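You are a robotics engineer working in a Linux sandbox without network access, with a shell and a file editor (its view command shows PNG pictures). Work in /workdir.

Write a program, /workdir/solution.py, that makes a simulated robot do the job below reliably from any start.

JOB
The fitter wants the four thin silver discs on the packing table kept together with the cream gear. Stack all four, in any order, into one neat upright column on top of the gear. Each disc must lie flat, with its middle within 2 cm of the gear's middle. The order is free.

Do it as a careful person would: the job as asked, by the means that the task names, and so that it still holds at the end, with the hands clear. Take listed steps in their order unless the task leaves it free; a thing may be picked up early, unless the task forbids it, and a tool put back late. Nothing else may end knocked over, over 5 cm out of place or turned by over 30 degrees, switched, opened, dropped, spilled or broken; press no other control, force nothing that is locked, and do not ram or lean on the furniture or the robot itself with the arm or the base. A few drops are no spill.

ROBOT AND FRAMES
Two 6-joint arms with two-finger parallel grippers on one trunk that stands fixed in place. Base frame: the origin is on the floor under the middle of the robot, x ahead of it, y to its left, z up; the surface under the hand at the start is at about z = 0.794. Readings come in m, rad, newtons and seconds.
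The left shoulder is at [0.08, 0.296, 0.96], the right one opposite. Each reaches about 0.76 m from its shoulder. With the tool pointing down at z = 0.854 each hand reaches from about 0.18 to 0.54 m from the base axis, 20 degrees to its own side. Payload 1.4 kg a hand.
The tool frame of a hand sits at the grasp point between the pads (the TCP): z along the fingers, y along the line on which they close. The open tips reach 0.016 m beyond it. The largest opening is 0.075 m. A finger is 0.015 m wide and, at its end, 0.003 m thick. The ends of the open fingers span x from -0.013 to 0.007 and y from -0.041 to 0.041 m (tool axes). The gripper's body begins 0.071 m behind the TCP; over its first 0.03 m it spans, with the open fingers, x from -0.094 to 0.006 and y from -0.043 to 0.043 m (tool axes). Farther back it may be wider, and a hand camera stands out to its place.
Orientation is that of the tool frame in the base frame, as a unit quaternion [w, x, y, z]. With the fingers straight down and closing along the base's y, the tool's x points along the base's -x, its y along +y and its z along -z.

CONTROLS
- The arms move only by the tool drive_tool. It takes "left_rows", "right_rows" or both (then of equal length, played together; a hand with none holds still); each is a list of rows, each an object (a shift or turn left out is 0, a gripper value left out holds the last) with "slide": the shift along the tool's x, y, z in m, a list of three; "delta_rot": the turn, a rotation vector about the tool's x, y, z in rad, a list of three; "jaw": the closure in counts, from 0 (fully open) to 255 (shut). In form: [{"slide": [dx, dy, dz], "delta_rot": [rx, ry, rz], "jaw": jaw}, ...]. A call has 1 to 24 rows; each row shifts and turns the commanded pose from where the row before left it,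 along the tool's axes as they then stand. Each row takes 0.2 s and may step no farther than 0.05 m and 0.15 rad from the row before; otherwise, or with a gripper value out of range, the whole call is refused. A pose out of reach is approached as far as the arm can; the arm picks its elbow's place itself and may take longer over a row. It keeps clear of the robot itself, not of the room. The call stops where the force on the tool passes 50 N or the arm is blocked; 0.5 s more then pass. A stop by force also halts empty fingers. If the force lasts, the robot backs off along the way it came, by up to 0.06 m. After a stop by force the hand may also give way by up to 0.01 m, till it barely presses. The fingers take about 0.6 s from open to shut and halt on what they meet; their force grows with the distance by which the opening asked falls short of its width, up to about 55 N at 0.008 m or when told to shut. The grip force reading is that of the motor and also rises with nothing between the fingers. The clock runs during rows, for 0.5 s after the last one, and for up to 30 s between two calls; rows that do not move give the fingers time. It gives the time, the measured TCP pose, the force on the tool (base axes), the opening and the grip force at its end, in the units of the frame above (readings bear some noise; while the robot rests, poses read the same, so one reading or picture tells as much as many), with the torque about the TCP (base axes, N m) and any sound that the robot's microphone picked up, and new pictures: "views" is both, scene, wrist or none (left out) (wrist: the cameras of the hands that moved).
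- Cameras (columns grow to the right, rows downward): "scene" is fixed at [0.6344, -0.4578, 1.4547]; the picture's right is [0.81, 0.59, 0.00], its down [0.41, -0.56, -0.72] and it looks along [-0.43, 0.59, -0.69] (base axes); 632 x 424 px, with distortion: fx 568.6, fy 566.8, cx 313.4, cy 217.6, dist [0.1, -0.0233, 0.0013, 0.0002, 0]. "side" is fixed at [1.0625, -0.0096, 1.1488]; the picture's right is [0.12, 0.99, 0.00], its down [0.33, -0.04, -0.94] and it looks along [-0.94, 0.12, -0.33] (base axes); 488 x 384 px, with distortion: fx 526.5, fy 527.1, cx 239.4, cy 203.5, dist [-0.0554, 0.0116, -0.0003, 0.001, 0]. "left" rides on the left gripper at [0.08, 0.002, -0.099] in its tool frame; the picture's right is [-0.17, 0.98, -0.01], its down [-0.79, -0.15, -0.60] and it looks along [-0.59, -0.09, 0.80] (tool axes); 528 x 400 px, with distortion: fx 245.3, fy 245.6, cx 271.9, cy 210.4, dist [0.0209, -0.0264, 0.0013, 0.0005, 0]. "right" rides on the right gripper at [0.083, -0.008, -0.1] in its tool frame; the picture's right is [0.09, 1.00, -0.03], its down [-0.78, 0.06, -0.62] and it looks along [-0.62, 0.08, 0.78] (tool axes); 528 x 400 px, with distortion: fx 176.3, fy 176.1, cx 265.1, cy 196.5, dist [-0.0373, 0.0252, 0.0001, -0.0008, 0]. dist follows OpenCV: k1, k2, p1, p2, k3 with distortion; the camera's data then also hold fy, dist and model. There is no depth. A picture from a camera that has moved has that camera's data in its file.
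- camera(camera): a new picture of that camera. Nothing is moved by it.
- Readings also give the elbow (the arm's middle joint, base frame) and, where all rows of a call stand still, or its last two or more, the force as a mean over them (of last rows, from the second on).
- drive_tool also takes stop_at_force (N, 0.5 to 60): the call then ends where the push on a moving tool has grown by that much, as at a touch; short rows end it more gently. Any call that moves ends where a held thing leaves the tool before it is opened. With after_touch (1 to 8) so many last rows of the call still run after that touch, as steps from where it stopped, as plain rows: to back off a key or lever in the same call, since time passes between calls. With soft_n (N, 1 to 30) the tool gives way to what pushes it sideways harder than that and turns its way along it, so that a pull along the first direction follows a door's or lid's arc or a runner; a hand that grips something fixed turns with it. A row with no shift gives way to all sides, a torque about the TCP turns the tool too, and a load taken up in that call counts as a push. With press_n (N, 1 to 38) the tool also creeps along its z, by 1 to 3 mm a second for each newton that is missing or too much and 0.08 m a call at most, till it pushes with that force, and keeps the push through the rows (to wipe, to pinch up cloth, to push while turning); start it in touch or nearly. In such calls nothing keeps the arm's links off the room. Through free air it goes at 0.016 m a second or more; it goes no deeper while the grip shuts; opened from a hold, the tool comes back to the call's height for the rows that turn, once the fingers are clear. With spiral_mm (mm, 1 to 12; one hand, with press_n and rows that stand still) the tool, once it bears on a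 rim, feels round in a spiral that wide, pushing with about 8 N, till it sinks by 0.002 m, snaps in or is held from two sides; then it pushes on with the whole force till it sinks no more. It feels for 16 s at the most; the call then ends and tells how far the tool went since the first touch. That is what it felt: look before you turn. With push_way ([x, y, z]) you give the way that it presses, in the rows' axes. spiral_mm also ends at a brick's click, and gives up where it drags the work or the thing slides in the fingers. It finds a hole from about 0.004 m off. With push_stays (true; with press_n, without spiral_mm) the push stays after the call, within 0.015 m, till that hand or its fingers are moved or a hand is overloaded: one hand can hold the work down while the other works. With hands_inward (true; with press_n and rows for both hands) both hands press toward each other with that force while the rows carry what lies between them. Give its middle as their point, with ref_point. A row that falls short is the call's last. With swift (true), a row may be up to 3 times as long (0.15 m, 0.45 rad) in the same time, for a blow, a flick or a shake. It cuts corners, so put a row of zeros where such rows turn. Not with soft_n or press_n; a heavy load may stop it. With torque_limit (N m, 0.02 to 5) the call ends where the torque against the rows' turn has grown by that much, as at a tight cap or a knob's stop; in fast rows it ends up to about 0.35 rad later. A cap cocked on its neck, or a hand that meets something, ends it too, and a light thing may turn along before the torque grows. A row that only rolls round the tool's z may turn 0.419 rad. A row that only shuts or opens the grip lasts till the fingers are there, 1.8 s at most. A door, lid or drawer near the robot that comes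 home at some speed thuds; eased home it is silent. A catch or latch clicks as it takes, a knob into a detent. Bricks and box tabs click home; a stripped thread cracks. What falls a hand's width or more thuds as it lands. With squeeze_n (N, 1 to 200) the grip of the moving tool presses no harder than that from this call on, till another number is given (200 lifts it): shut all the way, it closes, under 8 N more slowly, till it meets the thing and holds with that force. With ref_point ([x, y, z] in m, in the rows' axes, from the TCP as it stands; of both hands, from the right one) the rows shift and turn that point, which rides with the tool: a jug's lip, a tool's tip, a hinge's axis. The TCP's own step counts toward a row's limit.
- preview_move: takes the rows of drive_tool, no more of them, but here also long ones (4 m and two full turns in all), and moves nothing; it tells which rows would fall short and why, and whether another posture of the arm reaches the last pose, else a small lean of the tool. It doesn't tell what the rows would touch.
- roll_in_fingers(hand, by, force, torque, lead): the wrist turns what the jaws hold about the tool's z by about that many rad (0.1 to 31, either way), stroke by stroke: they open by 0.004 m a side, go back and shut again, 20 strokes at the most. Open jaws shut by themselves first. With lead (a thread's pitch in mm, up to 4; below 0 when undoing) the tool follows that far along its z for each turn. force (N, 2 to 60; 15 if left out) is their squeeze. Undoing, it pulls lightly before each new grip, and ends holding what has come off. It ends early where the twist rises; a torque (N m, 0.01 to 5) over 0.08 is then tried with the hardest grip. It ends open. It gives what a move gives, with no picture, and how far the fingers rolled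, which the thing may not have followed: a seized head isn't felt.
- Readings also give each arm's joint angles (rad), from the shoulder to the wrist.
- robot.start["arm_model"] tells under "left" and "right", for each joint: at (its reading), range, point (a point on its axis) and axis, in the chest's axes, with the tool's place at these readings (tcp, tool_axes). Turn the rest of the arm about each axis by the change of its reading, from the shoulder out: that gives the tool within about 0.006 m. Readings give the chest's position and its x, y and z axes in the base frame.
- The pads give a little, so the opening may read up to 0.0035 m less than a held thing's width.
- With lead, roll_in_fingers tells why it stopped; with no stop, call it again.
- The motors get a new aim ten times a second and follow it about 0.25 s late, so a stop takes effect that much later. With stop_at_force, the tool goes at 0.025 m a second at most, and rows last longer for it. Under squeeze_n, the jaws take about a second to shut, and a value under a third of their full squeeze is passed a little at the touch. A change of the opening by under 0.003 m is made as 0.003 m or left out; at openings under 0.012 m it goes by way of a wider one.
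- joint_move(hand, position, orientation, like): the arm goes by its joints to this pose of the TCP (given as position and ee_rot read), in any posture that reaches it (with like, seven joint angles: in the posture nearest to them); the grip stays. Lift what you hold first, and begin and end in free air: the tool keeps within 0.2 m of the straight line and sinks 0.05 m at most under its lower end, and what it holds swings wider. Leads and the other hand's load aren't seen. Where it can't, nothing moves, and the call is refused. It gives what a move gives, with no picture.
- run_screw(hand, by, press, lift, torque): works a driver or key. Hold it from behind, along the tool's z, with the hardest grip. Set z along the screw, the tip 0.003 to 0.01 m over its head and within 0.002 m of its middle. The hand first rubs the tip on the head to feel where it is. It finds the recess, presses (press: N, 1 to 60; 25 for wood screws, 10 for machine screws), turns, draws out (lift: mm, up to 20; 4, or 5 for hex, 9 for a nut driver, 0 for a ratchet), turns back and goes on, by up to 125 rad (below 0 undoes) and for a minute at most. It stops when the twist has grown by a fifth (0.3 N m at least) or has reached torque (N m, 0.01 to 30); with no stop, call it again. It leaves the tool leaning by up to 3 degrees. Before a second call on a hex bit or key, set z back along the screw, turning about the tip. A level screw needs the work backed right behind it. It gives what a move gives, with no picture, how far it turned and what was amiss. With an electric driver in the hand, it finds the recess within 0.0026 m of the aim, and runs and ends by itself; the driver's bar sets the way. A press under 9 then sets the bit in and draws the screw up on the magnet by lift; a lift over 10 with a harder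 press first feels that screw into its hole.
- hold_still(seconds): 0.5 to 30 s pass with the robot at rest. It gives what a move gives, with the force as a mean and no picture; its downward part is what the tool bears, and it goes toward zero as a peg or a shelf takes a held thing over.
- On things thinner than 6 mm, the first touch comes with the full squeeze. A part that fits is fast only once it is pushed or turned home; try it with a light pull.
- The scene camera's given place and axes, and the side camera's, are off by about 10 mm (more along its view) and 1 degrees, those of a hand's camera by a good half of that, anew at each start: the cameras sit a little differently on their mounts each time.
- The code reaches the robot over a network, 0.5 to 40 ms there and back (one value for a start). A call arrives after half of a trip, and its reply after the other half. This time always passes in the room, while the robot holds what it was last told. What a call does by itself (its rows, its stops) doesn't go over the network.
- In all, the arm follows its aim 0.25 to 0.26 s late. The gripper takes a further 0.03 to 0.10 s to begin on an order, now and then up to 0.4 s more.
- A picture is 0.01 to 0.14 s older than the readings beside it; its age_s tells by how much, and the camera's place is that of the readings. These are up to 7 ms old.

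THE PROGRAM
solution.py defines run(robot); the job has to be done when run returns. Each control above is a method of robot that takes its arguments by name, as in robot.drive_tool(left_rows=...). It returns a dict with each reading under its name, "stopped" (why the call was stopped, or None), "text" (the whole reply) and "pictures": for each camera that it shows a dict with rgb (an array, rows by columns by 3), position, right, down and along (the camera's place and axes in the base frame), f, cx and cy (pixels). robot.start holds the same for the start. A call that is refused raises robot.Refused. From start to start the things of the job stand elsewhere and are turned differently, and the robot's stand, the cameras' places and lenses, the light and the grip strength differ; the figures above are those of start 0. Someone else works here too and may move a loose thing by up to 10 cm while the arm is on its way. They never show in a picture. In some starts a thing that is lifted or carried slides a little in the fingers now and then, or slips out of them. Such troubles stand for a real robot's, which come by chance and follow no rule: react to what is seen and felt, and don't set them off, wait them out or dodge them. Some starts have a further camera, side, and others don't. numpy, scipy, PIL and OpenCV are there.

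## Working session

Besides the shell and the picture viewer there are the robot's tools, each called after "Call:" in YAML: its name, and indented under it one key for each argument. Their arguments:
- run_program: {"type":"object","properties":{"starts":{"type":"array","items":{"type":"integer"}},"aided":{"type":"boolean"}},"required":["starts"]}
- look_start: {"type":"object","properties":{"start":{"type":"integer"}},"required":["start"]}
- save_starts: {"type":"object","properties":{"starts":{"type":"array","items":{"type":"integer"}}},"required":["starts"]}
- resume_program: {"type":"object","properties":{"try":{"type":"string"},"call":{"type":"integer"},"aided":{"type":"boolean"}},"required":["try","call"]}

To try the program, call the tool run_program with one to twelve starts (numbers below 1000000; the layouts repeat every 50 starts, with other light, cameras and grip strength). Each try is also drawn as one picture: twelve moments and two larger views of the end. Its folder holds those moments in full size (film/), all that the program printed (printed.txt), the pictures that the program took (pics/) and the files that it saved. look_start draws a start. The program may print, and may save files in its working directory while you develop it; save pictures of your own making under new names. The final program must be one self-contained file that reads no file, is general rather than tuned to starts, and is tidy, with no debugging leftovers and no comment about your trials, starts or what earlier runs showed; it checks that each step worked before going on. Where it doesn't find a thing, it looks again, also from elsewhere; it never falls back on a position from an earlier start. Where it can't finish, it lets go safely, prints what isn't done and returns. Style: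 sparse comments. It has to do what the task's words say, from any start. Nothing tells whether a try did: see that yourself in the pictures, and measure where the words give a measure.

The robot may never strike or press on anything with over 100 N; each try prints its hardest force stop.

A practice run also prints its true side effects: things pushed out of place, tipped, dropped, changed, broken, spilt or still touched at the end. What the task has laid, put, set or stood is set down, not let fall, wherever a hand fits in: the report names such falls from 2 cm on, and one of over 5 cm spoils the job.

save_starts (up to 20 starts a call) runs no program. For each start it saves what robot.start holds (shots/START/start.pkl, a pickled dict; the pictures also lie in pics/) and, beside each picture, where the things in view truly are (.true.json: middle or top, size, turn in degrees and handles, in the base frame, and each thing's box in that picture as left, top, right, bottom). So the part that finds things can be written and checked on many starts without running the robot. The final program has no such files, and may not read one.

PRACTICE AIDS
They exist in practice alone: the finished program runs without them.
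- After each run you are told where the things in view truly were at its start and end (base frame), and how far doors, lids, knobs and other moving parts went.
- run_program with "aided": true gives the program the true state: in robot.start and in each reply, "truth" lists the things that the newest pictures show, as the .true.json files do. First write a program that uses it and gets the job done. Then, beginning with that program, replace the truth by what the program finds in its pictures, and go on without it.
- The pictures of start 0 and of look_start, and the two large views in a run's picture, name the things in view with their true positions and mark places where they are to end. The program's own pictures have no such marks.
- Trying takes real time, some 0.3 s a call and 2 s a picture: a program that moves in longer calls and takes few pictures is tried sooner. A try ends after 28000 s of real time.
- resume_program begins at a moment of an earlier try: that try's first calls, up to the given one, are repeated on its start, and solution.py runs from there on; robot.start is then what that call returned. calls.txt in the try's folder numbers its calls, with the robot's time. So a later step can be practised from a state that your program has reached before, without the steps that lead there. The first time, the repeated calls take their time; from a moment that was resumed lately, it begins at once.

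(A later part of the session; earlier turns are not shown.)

```bash
cd /workdir/dev && cat p4_job.py
```

```text
# ---------------------------------------------------------------- the job

@dataclass
class Plan:
    cost: float
    arm: Arm
    disc: Thing
    lean: int = None  # index into LEANS; without one the disc is dragged first


@dataclass
class Hold:
    arm: Arm
    lean: int
    offset: np.ndarray  # the disc's underside from the tip, in tool axes
    origin: np.ndarray
    flat: bool = True


def crowding(gap):
    return np.where(gap > 0, (np.maximum(0.018 - gap, 0) / 0.006) ** 2, np.inf)


class Job:
    def __init__(self, robot):
        self.robot = robot
        self.arms = [Arm(robot, side) for side in ("left", "right")]
        self.things, self.dismissed = [], []
        self.open_places = np.empty((0, 2))
        self.hold = None
        self.column = []  # the measured offset of each stacked disc, from the bottom up
        self.reseats = 0

    @property
    def gear(self):
        return max((t for t in self.things if t.kind == "gear"), key=lambda t: t.score - 8 * t.doubt, default=None)

    @property
    def column_top(self):
        return GEAR_H + len(self.column) * DISC_H

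    @property
    def loose(self):
        """The likeliest discs that still lie on the table."""
        missing = DISCS - len(self.column)
        discs = [t for t in self.things if t.kind == "disc" and norm(t.xy - self.gear.xy) < 0.55
                 and min(arm.distance(t) for arm in self.arms) < 0.77 + t.doubt and (missing or t.score > LIKELY)]
        return sorted(discs, key=lambda t: -t.score)[:max(missing, 1)]

    def has_work(self):
        return self.gear is not None and bool(self.hold or self.loose or self.gear.doubt > FINE)

    # -------- looking

    def note(self, top, doubt):
        """Bring the map up to date with a picture; returns what the picture shows."""
        known = [self.gear] if self.gear and self.column and doubt < ROUGH else []
        found = [thing for thing in top.things(known)
                 if sum(t.doubt == doubt and norm(t.xy - thing.xy) < 0.01 for t in self.dismissed) < 2]
        old, self.things = self.things, []
        for thing in found:
            thing.doubt = doubt
            same = [t for t in old if t.kind == thing.kind and norm(t.xy - thing.xy) < min(t.doubt + doubt, 0.06)]
            match = min(same, key=lambda t: norm(t.xy - thing.xy), default=thing)
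            self.things.append(match if match.doubt < doubt else thing)
            old = [t for t in old if t is not match]
        self.things += [t for t in old if top.share(top.seen, t.xy, t.radius + 0.01) < 0.95
                        or top.share(top.table, t.xy, t.radius) < 0.5]
        self.open_places = np.vstack([self.open_places, top.open_places(DISC_R + doubt)])
        return found

    def overview(self, picture):
        self.note(TopView(View(picture), (0.38, 0), (0.56, 1.12), TABLE_GUESS), ROUGH)

    def search(self):
        """Look round for what is left to do; tells whether something was found."""
        for arm in self.arms:
            self.park(arm)
        for camera in ("scene", "side"):
            if camera in self.robot.start["pictures"]:
                self.overview(self.robot.camera(camera=camera)["pictures"][camera])
                if self.has_work() or (self.gear and len(self.column) == DISCS):
                    return self.has_work()
        for arm in self.arms:
            for angle in np.radians([-40, 0, 40, 80]) * np.sign(arm.chain.foot[1]):
                xy = arm.chain.foot + 0.48 * level(angle)[:2]
                if self.gear is None or norm(xy - self.gear.xy) < 0.45:
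                    self.note(TopView(self.look_at(arm, xy, 0.2), xy, (0.35, 0.35), arm.table), FAIR)
                    if self.has_work():
                        return True
        return False

    def park(self, arm):
        if not arm.parked:
            arm.rise(LOOK_H)
            arm.move(np.r_[0.28, 1.15 * arm.chain.foot[1], arm.table + 0.2], attitude(0, 0.2), within=0.04)
            arm.parked = True

    def look_at(self, arm, xy, height=LOOK_H, veer=0.0):
        """Take the hand camera to where it has this place in view."""
        for other in self.arms:
            if other is not arm:
                self.park(other)
        axes = attitude(bearing(xy - arm.chain.foot) + veer, np.radians(np.arange(6, 52, 2)))
        tips = np.r_[xy, arm.table] + height * axes[:, :, 2] / axes[:, 2:, 2]
        bend = arm.bend(tips, axes)
        if not bend.any():
            raise Setback("a place is too far off to look at")
        best = np.minimum(bend, 0.9).argmax()
        arm.rise(LOOK_H)
        arm.move(tips[best], axes[best], within=0.025)
        return arm.picture()

    def slants(self, thing):
        """How a thing may lie: flat or, if it is a disc, propped on a neighbour."""
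        yield np.zeros(2)
        for t in self.things:
            if thing.kind == "disc" and norm(t.xy - thing.xy) < t.radius + DISC_R + 0.01:
                yield 0.35 * unit((t.xy - thing.xy)[::-1] * [1, -1])

    def find(self, arm, thing):
        """Measure a thing of the map with the hand camera; returns it as it now lies."""
        self.things.remove(thing)
        self.dismissed.append(thing)
        for height, veer in ((LOOK_H, 0.0), (0.18, 0.5), (0.18, -0.5)):
            view = self.look_at(arm, thing.xy, height, veer)
            found = self.note(TopView(view, thing.xy, (0.25, 0.25), arm.table), FAIR)
            for seen in sorted(found, key=lambda t: norm(t.xy - thing.xy)):
                if seen.kind != thing.kind or norm(seen.xy - thing.xy) > 0.15:
                    continue
                self.things = [t for t in self.things if t.kind != seen.kind or norm(t.xy - seen.xy) > 0.025]
                if arm.acquire(view, seen, self.slants(seen)):
                    shift = arm.target[:2] - seen.xy
                    for t in found:
                        t.xy = t.xy + shift
                    seen.doubt = FINE
                    self.things.append(seen)
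                    self.dismissed.remove(thing)
                    if seen.kind == "gear":
                        seen.score = 1.0
                        self.recount(sum(t.kind == "disc" and t.score > LIKELY for t in found))
                    return seen
        raise Setback(f"the {thing.kind} is not where it was thought to be")

    def recount(self, on_table):
        """Discs that are seen elsewhere are not in the column."""
        while self.column and len(self.column) + on_table + bool(self.hold) > DISCS:
            self.column.remove(max(self.column))

    # -------- planning

    def is_open(self, xy):
        return (norm(self.open_places - xy) < 0.01).any()

    def clearance(self, arm, points, thing):
        """For each set of points, the least gap to the robot's beam and to all but this thing."""
        gaps = [(np.abs(points) - BEAM).max(-1)]
        for t in self.things:
            if t is not thing:
                top = arm.table + (self.column_top if t.kind == "gear" else t.height)
                gaps.append(np.maximum(norm(points[..., :2] - t.xy) - t.radius, points[..., 2] - top))
        return np.min(gaps, axis=(0, -1))

    def stances(self, arm, thing):
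        """The tip's place at a thing, with the cost and the tool axes of each lean and heading."""
        axes = attitude(*(grid.ravel() for grid in np.meshgrid(bearing(thing.xy - arm.chain.foot) + VEERS, LEANS)))
        tip = np.r_[thing.xy, arm.table + COLUMN_H * (thing.kind == "gear")]
        bend = arm.bend(tip, axes) * (arm.bend(tip + 0.03 * UP, axes) > 0)
        shake = np.where(bend > 0, 8 * np.maximum(1.35 - bend, 0) ** 2, np.inf)  # a straight arm jerks
        cost = shake + crowding(self.clearance(arm, tip + arm.outline(STRADDLE) @ axes.transpose(0, 2, 1), thing))
        cost = cost.reshape(len(LEANS), -1) + VEERS ** 2 + 3 * LEANS[:, None] ** 2 + arm.distance(thing)
        return tip, cost, axes.reshape(*cost.shape, 3, 3)

    def costs(self, arm, thing):
        return self.stances(arm, thing)[1].min(1)

    def stance(self, arm, thing, lean):
        tip, cost, axes = self.stances(arm, thing)
        for i in np.argsort(cost[lean]):
            if np.isfinite(cost[lean, i]) and arm.may_descend(tip, axes[lean, i]):
                return axes[lean, i]
        raise Setback(f"the hand finds no room at the {thing.kind}")

    def pulls(self, arm, disc):
        """Shifts that bring a disc nearer or into the open, each with its cost."""
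        middle = np.r_[disc.xy, arm.table - DISC_R]  # this low, only the gaps in the plane count
        length = np.clip(arm.distance(disc) - 0.57, 0.06, 0.12)
        far = arm.distance(disc) > 0.6
        for turn in np.radians(range(-40, 41, 20) if far else range(-100, 101, 20)):
            pull = length * level(bearing(arm.chain.foot - disc.xy) + turn)
            gaps = self.clearance(arm, middle + np.linspace(0, 1, 7)[:, None, None] * pull, disc) - DISC_R
            is_open = self.is_open(disc.xy + pull[:2])
            if gaps.min() >= min(gaps[0] - 0.001, 0.012) and (is_open or far):
                yield pull, turn ** 2 + crowding(gaps[-1] - 0.015) + 3 * (not is_open)

    def drag_way(self, arm, disc):
        """The cost, the tool axes and the pull of the best way to drag a disc."""
        outward_way = bearing(disc.xy - arm.chain.foot)
        tip = np.r_[disc.xy, arm.table + DISC_H] - 0.005 * level(outward_way)
        veers, leans, spins = np.radians(np.meshgrid(range(-30, 31, 15), range(22, 55, 4), (-90, 90))).reshape(3, -1)
        options = attitude(outward_way + veers, leans, spins)
        usable = np.flatnonzero(arm.bend(tip, options))
        hands = tip + arm.outline(0) @ options[usable].transpose(0, 2, 1)
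        ways = [(np.inf, None, None)]
        for pull, cost in self.pulls(arm, disc):
            gaps = self.clearance(arm, np.hstack([hands + s * pull for s in np.linspace(0, 1.1, 6)]), disc)
            costs = DRAG_COST + cost + crowding(gaps - 0.004) + veers[usable] ** 2 + leans[usable]
            ways += [(c, options[i], pull) for c, i in zip(costs, usable)]
        return min(ways, key=lambda way: way[0])

    def plans(self, arms, discs):
        """The cheapest way toward the gear for each disc."""
        placing = {arm: self.costs(arm, self.gear) for arm in self.arms}
        least = np.min(list(placing.values()))
        for disc in discs:
            plans = []
            for arm in arms:
                costs = self.costs(arm, disc) + np.minimum(placing[arm], least + RELAY_COST)
                plans.append(Plan(costs.min(), arm, disc, costs.argmin()))
            if min(plan.cost for plan in plans) > least + DRAG_COST:
                plans += [Plan(least + self.drag_way(arm, disc)[0], arm, disc) for arm in arms]
            yield min(plans, key=lambda plan: (plan.cost, plan.arm.distance(disc)))

    # -------- handling

    def drag(self, arm, disc):
        """Draw a disc along with a fingertip on its top; on its side the hand reaches farther."""
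        _, axes, pull = self.drag_way(arm, disc)
        ahead = level(bearing(axes[:, 2]))
        over = 0.075 * (UP - ahead)
        spot = DISC_H * UP + TIP[0] * axes[:, 0] - 0.005 * ahead
        arm.move(arm.target + over, attitude(bearing(ahead), min(np.arccos(-axes[2, 2]) + 0.1, LEANS[-1])))
        arm.sight("disc")
        arm.grip(0)
        arm.move(arm.target + over, axes)
        arm.move(arm.target + spot + 0.05 * UP - 0.015 * ahead, axes)
        for height in (0.03, 0.015):
            arm.nudge(arm.target + spot + height * (UP - 0.3 * ahead) - arm.tip, axes)
            arm.loosen(XY, 0.002)
            arm.sight("disc")
        arm.lower(lambda: arm.target + spot, axes, to_touch=True)
        give = 0.065 * arm.distance(disc) ** 2  # of the soft joints, under a few newtons
        arm.nudge(give * (0.6 * unit(pull) - UP))
        arm.nudge(pull)
        disc.xy, disc.doubt = (arm.tip - spot)[:2], FAIR
        arm.nudge(give * (2 * UP - 0.9 * unit(pull)))
        arm.rise(LOOK_H)
        arm.grip(OPEN)

    def grasp(self, arm, place, axes, lean, on_table):
        """Close the fingertips on the rim of the disc at that place."""
        short = level(bearing(axes[:, 2])) * np.interp(LEANS[lean], np.radians([12, 45]), [0.005, 0])
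        aim = place - short - arm.target
        arm.grip(STRADDLE)
        arm.lower(lambda: arm.target + aim, axes, to_touch=on_table)
        arm.grip(0)
        if not arm.holds_disc():
            raise Setback("the fingers missed the disc")
        slide = (arm.tip - arm.target - aim) * [1, 1, 0]  # the disc goes along with part of it
        offset = (short - 0.4 * slide) @ arm.axes * [1, 0, 1]
        self.hold = Hold(arm, lean, offset, place[:2], flat=norm(arm.belief[SLANT]) < 0.15)

    def pick(self, arm, disc, lean):
        axes = self.stance(arm, disc, lean)
        arm.move(arm.target + 0.06 * UP + 0.03 * axes[:, 2] / axes[2, 2], axes)
        arm.sight("disc")
        for height in (0.055, 0.03):
            arm.nudge(arm.target + height * UP - arm.tip, axes)
            arm.sight("disc")
        self.grasp(arm, arm.target, axes, lean, on_table=True)
        arm.felt_table()
        self.things.remove(disc)
        self.recount(0)
        arm.rise(CARRY_H)

    def check_hold(self, view):
        hold, arm = self.hold, self.hold.arm
        if not arm.holds_disc():
            raise Setback("the disc slipped out")
        expected = arm.tip + arm.axes @ hold.offset
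        for slant_doubt in (0.04, 0.3):
            place, slant, quality = arm.disc_near(view, expected, [0.003, 0.003, 0.001], slant_doubt)
            if quality > GOOD_FIT:
                hold.offset, hold.flat = (place - arm.tip) @ arm.axes * [1, 0, 1], slant < 0.3
                break
        if not hold.flat:
            raise Setback("the disc has tilted in the fingers")

    def put_aside(self):
        """Set the held disc down where it can be taken again with a grip that suits the gear."""
        arm, origin = self.hold.arm, self.hold.origin
        way = self.gear.xy - origin
        places = [origin + s * way + side * unit(way[::-1] * [1, -1])
                  for side in (0, 0.05, -0.05, 0.1, -0.1) for s in np.linspace(0, 1, 6)]
        spots = [Thing("disc", xy, DISC_R, DISC_H) for xy in places
                 if self.is_open(xy) and all(norm(xy - t.xy) > t.radius + 0.05 for t in self.things)]
        spots = [spot for spot in spots if self.costs(arm, spot)[self.hold.lean] < 5]
        plan = min(self.plans(self.arms, spots), key=lambda plan: plan.cost, default=None)
        self.set_down(plan.disc.xy if plan else origin)

    def set_down(self, xy):
        arm, disc = self.hold.arm, Thing("disc", xy, DISC_R, DISC_H, doubt=FAIR)
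        axes = self.stance(arm, disc, self.hold.lean)
        arm.move(np.r_[xy, arm.table + CARRY_H], axes)
        arm.lower(lambda: np.r_[xy, arm.table], axes, to_touch=True)
        self.things.append(disc)
        self.release(arm)

    def stack(self):
        hold, arm, gear = self.hold, self.hold.arm, self.gear
        axes = self.stance(arm, gear, hold.lean)
        arm.move(np.r_[gear.xy, arm.table + CARRY_H], axes)
        arm.turn_to(gear, 0.015)
        gear.doubt = FAIR  # a setback, or the last disc, calls for a new look from above

        def seat():
            return arm.target + (self.column_top + HOVER) * UP - arm.axes @ hold.offset

        self.check_hold(arm.sight("gear"))
        arm.nudge(seat() + 0.02 * UP - arm.tip, axes)
        self.check_hold(arm.sight("gear"))
        if arm.lower(seat, axes, to_touch=False):
            arm.nudge(0.022 * UP)  # takes the press off
        self.column.append(np.inf)
        self.release(arm)
        place = self.inspect(arm)
        gear.xy = arm.target[:2]
        if self.column[-1] > NEAT and self.reseats < 3:
            self.reseats += 1
            self.grasp(arm, place - 0.002 * UP, axes, hold.lean, on_table=False)
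            self.hold.origin = hold.origin
            self.column.pop()
            arm.rise(CARRY_H)
        if len(self.column) < DISCS:
            gear.doubt = FINE

    def release(self, arm):
        if self.hold and self.hold.arm is arm:
            self.hold = None
        if 0.002 < arm.width < STRADDLE - 0.003:
            arm.grip(STRADDLE)
        arm.rise(CARRY_H)
        if arm.width < OPEN - 0.003:
            arm.grip(OPEN)

    def inspect(self, arm):
        """Measure the disc just set down; returns its place."""
        view = arm.sight("gear")
        seat = arm.target + (self.column_top - DISC_H) * UP
        place, slant, quality = arm.disc_near(view, seat, [0.006, 0.006, 0.004], 0.03)
        if quality < GOOD_FIT + 0.12 or slant > 0.1 or abs(place[2] - seat[2]) > 1.8 * DISC_H:
            raise Setback("the disc is not seen lying flat on the column")
        self.column[-1] = norm((place - seat)[:2])
        return np.r_[place[:2], seat[2]]

    # -------- the whole

    def step(self):
        if self.gear.doubt > FINE:
            arm = self.hold.arm if self.hold else min(self.arms, key=lambda a: a.distance(self.gear) + 0.1 * a.parked)
            self.find(arm, self.gear)
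            if self.column[-1:] == [np.inf] and not self.hold:
                self.inspect(arm)
        elif self.hold:
            self.deliver()
        else:
            self.fetch()

    def deliver(self):
        least = min(self.costs(arm, self.gear).min() for arm in self.arms)
        if self.hold.flat and self.costs(self.hold.arm, self.gear)[self.hold.lean] < least + RELAY_COST + 1:
            self.stack()
        else:
            self.put_aside()

    def fetch(self):
        """Take up the next disc; those that need dragging go first, while the column is low."""
        first = min(self.plans(self.arms, self.loose), key=lambda plan: plan.cost - 2 * DRAG_COST * (plan.lean is None))
        arm, disc = first.arm, self.find(first.arm, first.disc)
        if self.gear is None or self.gear.doubt > FINE:
            return
        plan, best = (next(self.plans(arms, [disc])) for arms in ([arm], self.arms))
        is_news = first.disc.doubt > FINE or norm(disc.xy - first.disc.xy) > 0.04
        if is_news and plan.cost > best.cost + 0.5:
            return
        if not np.isfinite(plan.cost):
            raise Setback("no hand can get at a disc")
        if plan.lean is None:
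            self.drag(arm, disc)
        else:
            self.pick(arm, disc, plan.lean)

    def recover(self):
        for arm in self.arms:
            if arm.parked:
                continue
            arm.loosen(JOINTS, 0.01)
            arm.loosen(TABLE, 0.002)
            arm.send([{}])
            if self.hold and self.hold.arm is arm:
                if arm.holds_disc():
                    arm.rise(CARRY_H)
                    continue
                self.things.append(Thing("disc", arm.tip[:2], DISC_R, DISC_H, doubt=ROUGH))
            self.release(arm)

    def work(self):
        self.overview(self.robot.start["pictures"]["scene"])
        upset, most, idle = False, 0, 0
        while idle < 20:
            try:
                if upset:
                    self.recover()
                upset = False
                if not (self.has_work() or self.search()):
                    return
                self.step()
            except Setback as why:
                print(f"Looking again: {why}.")
                upset = True
            most, idle = max(most, len(self.column)), 0 if len(self.column) > most else idle + 1

    def withdraw(self):
        """Set down what is still held and take both hands clear."""
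        with suppress(Setback):
            self.recover()
            if self.hold:
                self.set_down(self.hold.origin)
        if self.hold:
            arm, below = self.hold.arm, np.r_[self.hold.arm.tip[:2], self.hold.arm.table]
            with suppress(Setback):
                arm.lower(lambda: below, None, to_touch=True)
            with suppress(Setback):
                self.release(arm)
        for arm in self.arms:
            with suppress(Setback):
                self.park(arm)

    def outcome(self):
        good = sum(offset < ALLOWED for offset in self.column)
        if self.gear is None:
            return "Not done: the gear was not found."
        if good < DISCS:
            return f"Not done: only {good} of the {DISCS} discs were seen lying flat in the column on the gear."
        if self.loose:
            return "Not done: a disc still seems to lie on the table."
        return f"Done: {DISCS} discs lie on the gear, at most {1000 * max(self.column):.0f} mm off its middle."


def run(robot):
    job = Job(robot)
    job.work()
    job.withdraw()
    print(job.outcome())
```

```bash
cd /workdir/dev && cat harness.py; ls ../runs | tail
```

```text
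# ================= DEV HARNESS =================
import pickle as _pk, traceback as _tb, time as _time, copy as _copy
np.set_printoptions(precision=4, suppress=True, linewidth=220)
_S = dict(calls=[], truth=None, f=None, t=0, depth=0)
def _log(*a):
    print('[%3d %6.1f]' % (len(_S['calls']), _S['t']), '  ' * _S['depth'], *a, file=_S['f'], flush=True)
class _Rob:
    def __init__(s, r):
        s.r = r; s.start = r.start; s.Refused = r.Refused; _S['truth'] = r.start.get('truth')
    def __getattr__(s, name):
        def call(**kw):
            try:
                rep = getattr(s.r, name)(**kw)
            except s.r.Refused as e:
                _S['calls'].append((name, kw, str(e))); _log('REFUSED', e); raise
            _S['calls'].append((name, kw, rep)); _S['t'] = rep.get('t', _S['t'])
            if 'truth' in rep: _S['truth'] = rep['truth']
            odd = {k: v for k, v in rep.items() if not k.startswith(('left_', 'right_', 'chest')) and 'joints allow' not in k and name != 'preview_move' and k not in ('t', 'text', 'pictures', 'truth', 'stopped', 'taken')}
            if rep.get('stopped') or odd: _log('NOTE', odd)
            return rep
        return call
def _mm(v): return np.round(np.asarray(v) * 1e3, 1)
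def _near(name, p):
    c = [t for t in (_S['truth'] or []) if name in t['name']]
    return min(c, key=lambda t: norm(np.array(t['centre']) - p)) if c else None
def _fmt(a):
    if isinstance(a, Arm): return a.side
    if isinstance(a, Thing): return '%s(%.3f,%.3f s%.2f d%.2f)' % (a.kind, *a.xy, a.score, a.doubt)
    if isinstance(a, (list, tuple)): return '[' + ' '.join(_fmt(x) for x in a) + ']'
    if isinstance(a, (View, TopView, dict)) or callable(a): return ''
    if isinstance(a, np.ndarray) and a.shape == (3, 3): return 'head%.0f lean%.0f' % (np.degrees(bearing(a[:, 2])), np.degrees(np.arccos(-a[2, 2])))
    if isinstance(a, float): return '%.4f' % a
    return str(a)
def _wrap(cls, name, post=None, pre=True):
    if not hasattr(cls, name): return
    f = getattr(cls, name)
    def g(self, *a, **k):
        if pre: _log(name, _fmt(self) if isinstance(self, Arm) else '', *map(_fmt, a), k or '')
        _S['depth'] += 1
        try: r = f(self, *a, **k)
        except Setback as e:
            if pre: _log('SETBACK', e)
            raise
        finally: _S['depth'] -= 1
        if post: post(self, r, *a, **k)
        return r
    setattr(cls, name, g)
def _wrapf(name):
    f = globals()[name]
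    def g(*a):
        r = f(*a); _S['q'] = r[2]; _S['fit'] = (name, a, r)
        if 'onfit' in _S: _S['onfit'](name, a, r)
        return r
    globals()[name] = g
_wrapf('fit_rim'); _wrapf('fit_gear')
def _p_sight(a, r, x, P, q):
    kind = 'disc' if _S['fit'][0] == 'fit_rim' else 'gear'
    t = _near(kind, a.target)
    _log('sight', a.side, kind, r, 'q%.2f' % q, 'tgt', a.target, 'sd', _mm(np.sqrt(np.diag(a.spread)[:3])), 'h', _mm(a.tip[2] - a.table),
         'tgt-true', _mm(a.target - np.r_[t['centre'][:2], t['foot_top_z'][0]]) if t else '', 'rot', np.degrees(a.J[3:] @ a.belief[JOINTS]).round(1), 'sc', a.belief[11:].round(3), 'lens', len(a.lens_readings), 'SLANT %.0f true %s' % (np.degrees(norm(a.belief[SLANT])), t and t['tilt']) if norm(a.belief[SLANT]) > .02 or (t and t['tilt']) else '')
def _p_near(a, r, view, place, *rest):
    t = _near('disc', place + 0.01 * UP)
    _log('disc_near q%.2f' % r[2], 'shift', _mm(r[0] - place), 'slant', np.degrees(r[1]).round(1), 'true tilt', t and t['tilt'])
def _p_state(j, r, *a, **k):
    g = _near('gear', np.zeros(3))
    if g: _log('COLUMN', [(_mm(np.array(t['centre']) - np.r_[g['centre'][:2], g['foot_top_z'][1]]).tolist(), t['tilt']) for t in sorted(_S['truth'], key=lambda t: t['centre'][2]) if 'disc' in t['name'] and norm(np.array(t['centre']) - g['centre']) < 0.06], 'gear', g['centre'], '->', _mm(j.column))
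_wrap(Arm, 'accept', _p_sight, False)
_wrap(Arm, 'disc_near', _p_near, False)
def _p_lower(a, r, goal, axes, **k):
    t, g = _near('disc', a.tip + .05 * UP), _near('gear', a.tip)
    _log('lowered', k, r, 'tip-goal', _mm(a.tip - goal()), 'h', _mm(a.tip[2] - a.table), 'elbow %.2f' % a.q[2],
         ('TRUEHOVER', _mm(np.array(t['centre']) - g['centre'] - [0, 0, 0.0133 + 0.005 * len(_S['job'].column)]).tolist(), t['tilt']) if t and g and not k['to_touch'] else '')
_wrap(Arm, 'lower', _p_lower, False)
_wrap(Job, '__init__', lambda j, r, *a: _S.update(job=j), False)
_wrap(Arm, 'grip', lambda a, r, w, *x: _log('grip', w, '->', a.width, 'tip-tgt', _mm(a.tip - a.target)), False)
_wrap(Job, 'note', lambda j, r, *a, **k: _log('map', _fmt(j.things)), False)
_wrap(Job, 'inspect', _p_state)
_wrap(Job, 'stance', lambda j, r, *a: _log('stance', _fmt(r)), False)
def _p_pic(a, r):
    if a.width < 0.01:
        t = _near('disc', a.tip); _log('pic tip', a.tip, 'aim-tip', _mm(a.aim_tip - a.tip), t and t['centre'], t and t['tilt'])
_wrap(Arm, 'picture', _p_pic, False)
for _n in ('survey', 'find', 'pick', 'stack', 'recover', 'drag', 'put_aside', 'set_down', 'search', 'grasp', 'withdraw'): _wrap(Job, _n)
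_run = run
def run(robot):
    _S['f'] = open(_S.get('out', 'dev.txt'), 'w'); t0 = _time.process_time()
    try: _run(_Rob(robot))
    except Exception: _log(_tb.format_exc()); print(_tb.format_exc()[-600:])
    _log('cpu', _time.process_time() - t0)
    if 'out' not in _S: _pk.dump((robot.start, _S['calls']), open('log.pkl', 'wb'))
010_start5
010_start6
010_start7
010_start8
010_start9
011_start1
012_start1
013_start1
014_start2
015_start2
```

Call:
run_program:
  starts: [1,2,8,18,22,31,36,15,10,11,12,13]
  aided: true

```text
start 1: the program ran to its end; ended at 295 s after 244 calls; force stops 0; side effects: none; picture: runs/016_start1/film.png
truly, at the start (base frame, m): tension disc middle [0.441, 0.231, 0.794], turned 128.0 degrees; nylon change gear middle [0.595, 0.136, 0.802], turned 32.0 degrees; tension disc middle [0.51, 0.059, 0.794], turned -30.0 degrees; tension disc middle [0.611, 0.329, 0.794], turned 106.0 degrees; tension disc middle [0.696, -0.003, 0.794], turned 67.0 degrees
truly, at the end (base frame, m): tension disc middle [0.594, 0.135, 0.816], turned 123.0 degrees; nylon change gear middle [0.594, 0.136, 0.802], turned 32.0 degrees; tension disc middle [0.596, 0.138, 0.821], turned -17.0 degrees; tension disc middle [0.595, 0.136, 0.826], turned 74.0 degrees; tension disc middle [0.593, 0.137, 0.831], turned 85.0 degrees
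Looking again: the disc is no longer where it was.
Done: 4 discs lie on the gear, at most 2 mm off its middle.

start 2: the program ran to its end; ended at 297 s after 241 calls; force stops 0; side effects: none; picture: runs/016_start2/film.png
truly, at the start (base frame, m): tension disc middle [0.522, 0.163, 0.8], turned 86.0 degrees; nylon change gear middle [0.467, -0.074, 0.809], turned -58.0 degrees; tension disc middle [0.352, -0.308, 0.8], turned -106.0 degrees; tension disc middle [0.697, 0.042, 0.8], turned 159.0 degrees; tension disc middle [0.524, -0.32, 0.8], turned 166.0 degrees; wax ring middle [0.627, -0.102, 0.817], turned -97.0 degrees
truly, at the end (base frame, m): tension disc middle [0.468, -0.082, 0.832], turned 62.0 degrees; nylon change gear middle [0.467, -0.074, 0.809], turned -58.0 degrees; tension disc middle [0.466, -0.074, 0.822], turned -74.0 degrees; tension disc middle [0.468, -0.076, 0.837], turned 138.0 degrees; tension disc middle [0.461, -0.079, 0.827], turned -160.0 degrees
Looking again: no hand can get at a disc.
Looking again: the disc is not where it was thought to be.
Looking again: no hand can get at a disc.
Looking again: the disc is not where it was thought to be.
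Looking again: no hand can get at a disc.
Done: 4 discs lie on the gear, at most 8 mm off its middle.

start 8: the program ran to its end; ended at 239 s after 212 calls; force stops 0; side effects: none; picture: runs/016_start8/film.png
truly, at the start (base frame, m): tension disc middle [0.5, -0.283, 0.79], turned 64.0 degrees; nylon change gear middle [0.54, -0.471, 0.799], turned 12.0 degrees; tension disc middle [0.486, -0.613, 0.79], turned 12.0 degrees; tension disc middle [0.744, -0.422, 0.79], turned 154.0 degrees; tension disc middle [0.645, -0.478, 0.79], turned -46.0 degrees
truly, at the end (base frame, m): tension disc middle [0.539, -0.472, 0.812], turned 43.0 degrees; nylon change gear middle [0.54, -0.472, 0.799], turned 12.0 degrees; tension disc middle [0.54, -0.471, 0.817], turned 28.0 degrees; tension disc middle [0.812, -0.477, 0.79], turned 155.0 degrees; tension disc middle [0.538, -0.471, 0.822], turned -39.0 degrees
Looking again: the disc is no longer where it was.
Looking again: no hand can get at a disc.
Looking again: no hand can get at a disc.
Looking again: no hand can get at a disc.
Looking again: no hand can get at a disc.
Looking again: no hand can get at a disc.
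Looking again: no hand can get at a disc.
Looking again: no hand can get at a disc.
Looking again: no hand can get at a disc.
Looking again: no hand can get at a disc.
Looking again: no hand can get at a disc.
Looking again: no hand can get at a disc.
Looking again: no hand can get at a disc.
Looking again: no hand can get at a disc.
Looking again: no hand can get at a disc.
Looking again: no hand can get at a disc.
Looking again: no hand can get at a disc.
Looking again: no hand can get at a disc.
Looking again: no hand can get at a disc.
Looking again: no hand can get at a disc.
Looking again: no hand can get at a disc.
Looking again: no hand can get at a disc.
Not done: only 3 of the 4 discs were seen lying flat in the column on the gear.

start 18: the program ran to its end; ended at 248 s after 214 calls; force stops 0; side effects: none; picture: runs/016_start18/film.png
truly, at the start (base frame, m): tension disc middle [0.331, -0.047, 0.793], turned -175.0 degrees; nylon change gear middle [0.464, -0.071, 0.802], turned 118.0 degrees; tension disc middle [0.339, -0.243, 0.793], turned 114.0 degrees; tension disc middle [0.668, 0.026, 0.793], turned -12.0 degrees; tension disc middle [0.596, -0.264, 0.793], turned 10.0 degrees; wax ring middle [0.655, -0.125, 0.799], turned -85.0 degrees
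truly, at the end (base frame, m): tension disc middle [0.463, -0.073, 0.82], turned 170.0 degrees; nylon change gear middle [0.464, -0.071, 0.802], turned 118.0 degrees; tension disc middle [0.463, -0.073, 0.815], turned 120.0 degrees; tension disc middle [0.466, -0.07, 0.83], turned -31.0 degrees; tension disc middle [0.464, -0.071, 0.825], turned 36.0 degrees
Looking again: the disc is no longer where it was.
Looking again: the disc is not seen lying flat on the column.
Looking again: the disc is not seen lying flat on the column.
Not done: only 3 of the 4 discs were seen lying flat in the column on the gear.

start 22: the program ran to its end; ended at 233 s after 203 calls; force stops 0; side effects: none; picture: runs/016_start22/film.png
truly, at the start (base frame, m): tension disc middle [0.527, -0.283, 0.786], turned -59.0 degrees; nylon change gear middle [0.514, -0.458, 0.795], turned -14.0 degrees; tension disc middle [0.297, -0.54, 0.786], turned 23.0 degrees; tension disc middle [0.75, -0.481, 0.786], turned -76.0 degrees; tension disc middle [0.458, -0.59, 0.786], turned -100.0 degrees; wax ring middle [0.602, -0.612, 0.792], turned -135.0 degrees
truly, at the end (base frame, m): tension disc middle [0.513, -0.458, 0.813], turned -81.0 degrees; nylon change gear middle [0.514, -0.458, 0.795], turned -14.0 degrees; tension disc middle [0.511, -0.456, 0.808], turned 50.0 degrees; tension disc middle [0.513, -0.459, 0.823], turned -84.0 degrees; tension disc middle [0.513, -0.457, 0.818], turned -83.0 degrees
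Done: 4 discs lie on the gear, at most 3 mm off its middle.

start 31: the program ran to its end; ended at 223 s after 205 calls; force stops 0; side effects: none; picture: runs/016_start31/film.png
truly, at the start (base frame, m): tension disc middle [0.647, -0.118, 0.784], turned -74.0 degrees; nylon change gear middle [0.475, -0.315, 0.793], turned -104.0 degrees; tension disc middle [0.433, -0.481, 0.784], turned -180.0 degrees; tension disc middle [0.643, -0.278, 0.784], turned 1.0 degrees; tension disc middle [0.65, -0.548, 0.784], turned 18.0 degrees
truly, at the end (base frame, m): tension disc middle [0.471, -0.314, 0.821], turned -91.0 degrees; nylon change gear middle [0.475, -0.315, 0.793], turned -104.0 degrees; tension disc middle [0.473, -0.312, 0.806], turned -154.0 degrees; tension disc middle [0.47, -0.315, 0.811], turned 6.0 degrees; tension disc middle [0.477, -0.314, 0.816], turned 30.0 degrees
Done: 4 discs lie on the gear, at most 6 mm off its middle.

start 36: the program ran to its end; ended at 222 s after 198 calls; force stops 0; side effects: none; picture: runs/016_start36/film.png
truly, at the start (base frame, m): tension disc middle [0.169, 0.676, 0.79], turned 11.0 degrees; nylon change gear middle [0.34, 0.547, 0.798], turned -140.0 degrees; tension disc middle [0.451, 0.462, 0.79], turned -26.0 degrees; tension disc middle [0.281, 0.634, 0.79], turned 82.0 degrees; tension disc middle [0.63, 0.593, 0.79], turned 9.0 degrees
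truly, at the end (base frame, m): tension disc middle [0.338, 0.545, 0.817], turned -21.0 degrees; nylon change gear middle [0.34, 0.547, 0.798], turned -140.0 degrees; tension disc middle [0.338, 0.548, 0.822], turned -8.0 degrees; tension disc middle [0.339, 0.546, 0.812], turned 67.0 degrees; tension disc middle [0.337, 0.546, 0.827], turned 24.0 degrees; wax ring middle [0.52, 0.663, 0.795], turned 136.0 degrees
Done: 4 discs lie on the gear, at most 3 mm off its middle.

start 15: the program ran to its end; ended at 268 s after 246 calls; force stops 0; side effects: none; picture: runs/016_start15/film.png
truly, at the start (base frame, m): tension disc middle [0.416, 0.187, 0.797], turned -8.0 degrees; nylon change gear middle [0.561, 0.117, 0.806], turned 123.0 degrees; tension disc middle [0.439, -0.232, 0.797], turned 88.0 degrees; tension disc middle [0.484, 0.121, 0.797], turned 80.0 degrees; tension disc middle [0.465, -0.158, 0.797], turned 34.0 degrees; wax ring middle [0.657, 0.039, 0.803], turned -86.0 degrees
truly, at the end (base frame, m): tension disc middle [0.557, 0.116, 0.819], turned -12.0 degrees; nylon change gear middle [0.561, 0.117, 0.806], turned 123.0 degrees; tension disc middle [0.563, 0.118, 0.834], turned 138.0 degrees; tension disc middle [0.563, 0.118, 0.824], turned 82.0 degrees; tension disc middle [0.562, 0.117, 0.829], turned 62.0 degrees
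Looking again: the disc is no longer where it was.
Done: 4 discs lie on the gear, at most 4 mm off its middle.

start 10: the program ran to its end; ended at 186 s after 175 calls; force stops 0; side effects: none; picture: runs/016_start10/film.png
truly, at the start (base frame, m): tension disc middle [0.521, -0.107, 0.792], turned -28.0 degrees; nylon change gear middle [0.524, -0.19, 0.8], turned 3.0 degrees; tension disc middle [0.392, -0.423, 0.792], turned 63.0 degrees; tension disc middle [0.629, -0.122, 0.792], turned 78.0 degrees; tension disc middle [0.544, -0.346, 0.792], turned 0.0 degrees; wax ring middle [0.593, -0.265, 0.797], turned -95.0 degrees
truly, at the end (base frame, m): tension disc middle [0.523, -0.192, 0.824], turned -77.0 degrees; nylon change gear middle [0.524, -0.19, 0.8], turned 3.0 degrees; tension disc middle [0.523, -0.188, 0.814], turned 102.0 degrees; tension disc middle [0.524, -0.19, 0.829], turned 84.0 degrees; tension disc middle [0.525, -0.19, 0.819], turned 13.0 degrees; wax ring middle [0.593, -0.265, 0.797], turned -95.0 degrees
Done: 4 discs lie on the gear, at most 3 mm off its middle.

start 11: the program ran to its end; ended at 189 s after 174 calls; force stops 0; side effects: none; picture: runs/016_start11/film.png
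truly, at the start (base frame, m): tension disc middle [0.356, 0.194, 0.793], turned 59.0 degrees; nylon change gear middle [0.543, 0.259, 0.802], turned -60.0 degrees; tension disc middle [0.445, -0.091, 0.793], turned -46.0 degrees; tension disc middle [0.641, 0.259, 0.793], turned 142.0 degrees; tension disc middle [0.589, 0.08, 0.793], turned 54.0 degrees; wax ring middle [0.65, 0.123, 0.799], turned -89.0 degrees
truly, at the end (base frame, m): tension disc middle [0.543, 0.262, 0.815], turned 74.0 degrees; nylon change gear middle [0.543, 0.259, 0.802], turned -60.0 degrees; tension disc middle [0.541, 0.26, 0.82], turned -3.0 degrees; tension disc middle [0.545, 0.259, 0.83], turned 146.0 degrees; tension disc middle [0.542, 0.261, 0.825], turned 57.0 degrees
Done: 4 discs lie on the gear, at most 3 mm off its middle.

start 12: the program ran to its end; ended at 190 s after 184 calls; force stops 0; side effects: none; picture: runs/016_start12/film.png
truly, at the start (base frame, m): tension disc middle [0.302, 0.142, 0.794], turned -33.0 degrees; nylon change gear middle [0.476, -0.079, 0.803], turned -150.0 degrees; tension disc middle [0.389, -0.098, 0.794], turned 33.0 degrees; tension disc middle [0.504, 0.024, 0.794], turned 175.0 degrees; tension disc middle [0.579, -0.144, 0.794], turned 135.0 degrees; wax ring middle [0.625, -0.038, 0.812], turned 93.0 degrees
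truly, at the end (base frame, m): tension disc middle [0.472, -0.081, 0.821], turned -65.0 degrees; nylon change gear middle [0.476, -0.079, 0.803], turned -150.0 degrees; tension disc middle [0.478, -0.08, 0.817], turned 28.0 degrees; tension disc middle [0.474, -0.08, 0.831], turned 168.0 degrees; tension disc middle [0.475, -0.078, 0.826], turned 146.0 degrees
Done: 4 discs lie on the gear, at most 3 mm off its middle.

start 13: the program ran to its end; ended at 205 s after 185 calls; force stops 0; side effects: none; picture: runs/016_start13/film.png
truly, at the start (base frame, m): tension disc middle [0.401, 0.23, 0.801], turned -95.0 degrees; nylon change gear middle [0.469, 0.102, 0.81], turned 76.0 degrees; tension disc middle [0.267, -0.007, 0.801], turned 48.0 degrees; tension disc middle [0.381, 0.137, 0.801], turned 128.0 degrees; tension disc middle [0.547, -0.078, 0.801], turned -69.0 degrees; wax ring middle [0.591, 0.094, 0.806], turned -89.0 degrees
truly, at the end (base frame, m): tension disc middle [0.469, 0.102, 0.823], turned -119.0 degrees; nylon change gear middle [0.469, 0.102, 0.81], turned 76.0 degrees; tension disc middle [0.465, 0.106, 0.833], turned 79.0 degrees; tension disc middle [0.466, 0.105, 0.828], turned 129.0 degrees; tension disc middle [0.47, 0.104, 0.838], turned -44.0 degrees
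Looking again: the disc is no longer where it was.
Done: 4 discs lie on the gear, at most 4 mm off its middle.
```

```bash
cd /workdir/runs && grep -nE "SETBACK|drag|pic tip|NOTE|Traceback" 016_start8/dev.txt | cut -c1-200 | head -30; echo; head -30 016_start8/dev.txt | cut -c1-260
```

```text
8:[  5   10.9]  drag  right disc(0.745,-0.420 s0.64 d0.01) 
11:[ 15   27.3]    pic tip [ 0.7313 -0.4354  0.836 ] aim-tip [ 1.5  1.7 -5.2] [0.812, -0.477, 0.79] 0
13:[ 15   27.3]    SETBACK the disc is no longer where it was

[  0    0.0]  map [gear(0.568,-0.470 s1.00 d0.06) ring(0.739,-0.510 s0.59 d0.06) disc(0.762,-0.422 s0.76 d0.06) disc(0.669,-0.476 s0.58 d0.06) disc(0.515,-0.604 s0.48 d0.06) disc(0.527,-0.286 s0.44 d0.06)]
[  0    0.0]  find  right gear(0.568,-0.470 s1.00 d0.06) 
[  3    7.8]    map [gear(0.546,-0.471 s1.00 d0.03) ring(0.726,-0.518 s0.73 d0.03) disc(0.491,-0.607 s0.57 d0.03) disc(0.660,-0.481 s0.55 d0.03) disc(0.516,-0.285 s0.42 d0.03) disc(0.762,-0.422 s0.76 d0.06)]
[  3    7.8]    sight right gear True q0.95 tgt [ 0.5426 -0.469   0.7989] sd [10.3  6.4  8.6] h 139.3 tgt-true [ 2.6  2.  10.9] rot [ 0.1  0.5 -0.1] sc [0.    0.024] lens 2 
[  3    7.8]  find  right disc(0.762,-0.422 s0.76 d0.06) 
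[  5   10.9]    map [ring(0.711,-0.504 s0.70 d0.03) disc(0.738,-0.416 s0.64 d0.03) disc(0.487,-0.604 s0.57 d0.03) disc(0.656,-0.478 s0.55 d0.03) disc(0.513,-0.282 s0.42 d0.03) gear(0.543,-0.469 s1.00 d0.01)]
[  5   10.9]    sight right disc True q0.72 tgt [ 0.7448 -0.4198  0.7972] sd [4.6 5.5 4.3] h 146.3 tgt-true [0.8 2.2 9.2] rot [-1.1  1.7  0.1] sc [-0.003  0.038] lens 2 
[  5   10.9]  drag  right disc(0.745,-0.420 s0.64 d0.01) 
[  7   13.8]    sight right disc True q0.85 tgt [ 0.7456 -0.4281  0.7942] sd [3.4 2.7 2. ] h 77.4 tgt-true [ 1.6 -6.1  6.2] rot [-2.   2.3 -1.6] sc [0.007 0.055] lens 2 
[  8   17.9]    grip 0 -> 0.0 tip-tgt [-73.6   3.   77.9]
[ 15   27.3]    pic tip [ 0.7313 -0.4354  0.836 ] aim-tip [ 1.5  1.7 -5.2] [0.812, -0.477, 0.79] 0
[ 15   27.3]    sight right disc False q0.31 tgt [ 0.7451 -0.4276  0.7931] sd [4.8 2.9 2.2] h 42.9 tgt-true [-66.9  49.4   5.1] rot [-2.3  2.2 -1.4] sc [0.007 0.055] lens 2 
[ 15   27.3]    SETBACK the disc is no longer where it was
[ 15   27.3]  recover  
[ 18   30.8]    grip 0.075 -> 0.0751 tip-tgt [-13.1  -7.7  72. ]
[ 18   30.8]  find  right disc(0.745,-0.420 s0.64 d0.01) 
[ 21   38.3]    map [ring(0.713,-0.520 s0.72 d0.03) disc(0.807,-0.481 s0.55 d0.03) disc(0.487,-0.604 s0.57 d0.03) disc(0.656,-0.478 s0.55 d0.03) disc(0.513,-0.282 s0.42 d0.03) gear(0.543,-0.469 s1.00 d0.01)]
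[ 21   38.3]    sight right disc True q0.82 tgt [ 0.8078 -0.4854  0.7926] sd [6.4 7.3 3.8] h 145.9 tgt-true [-4.2 -8.4  4.6] rot [-2.   3.1 -1.3] sc [0.006 0.056] lens 3 
[ 21   38.3]  recover  
[ 22   39.7]  find  right disc(0.513,-0.282 s0.42 d0.03) 
[ 24   43.0]    map [gear(0.543,-0.469 s1.00 d0.01) ring(0.708,-0.520 s0.78 d0.03) disc(0.637,-0.476 s0.61 d0.03) disc(0.508,-0.285 s0.54 d0.03) disc(0.487,-0.604 s0.57 d0.03) disc(0.808,-0.485 s0.55 d0.01)]
[ 24   43.0]    sight right disc True q0.86 tgt [ 0.5007 -0.2832  0.7901] sd [2.5 3.3 3.8] h 138.2 tgt-true [ 0.7 -0.2  2.1] rot [-2.9  2.2  0.3] sc [0.01  0.054] lens 4 
[ 24   43.0]  pick  right disc(0.501,-0.283 s0.54 d0.01) 2 
[ 25   43.0]    stance head2 lean20
[ 27   45.7]    sight right disc True q0.88 tgt [ 0.4997 -0.2822  0.7917] sd [1.8 1.2 2.6] h 86.5 tgt-true [-0.3  0.8  3.7] rot [-2.5  2.2  0.1] sc [0.013 0.056] lens 5 
[ 29   47.7]    sight right disc True q0.91 tgt [ 0.4994 -0.2812  0.7915] sd [1.5 0.8 2. ] h 65.4 tgt-true [-0.6  1.8  3.5] rot [-2.3  2.1  0.6] sc [0.013 0.056] lens 6 
[ 31   49.8]    sight right disc True q0.93 tgt [ 0.4991 -0.281   0.7909] sd [1.4 0.3 1.4] h 30.4 tgt-true [-0.9  2.   2.9] rot [-2.3  2.1  0.6] sc [0.015 0.056] lens 7 
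[ 31   49.8]    grasp  right [ 0.4991 -0.281   0.7909] head2 lean20 2 {'on_table': True}
[ 32   51.7]      grip 0.056 -> 0.0556 tip-tgt [ 1.6 -1.  28.4]
[ 44   60.8]      lowered {'to_touch': True} True tip-goal [ 0.2  0.2 -2.3] h -2.3 elbow 1.76 
```

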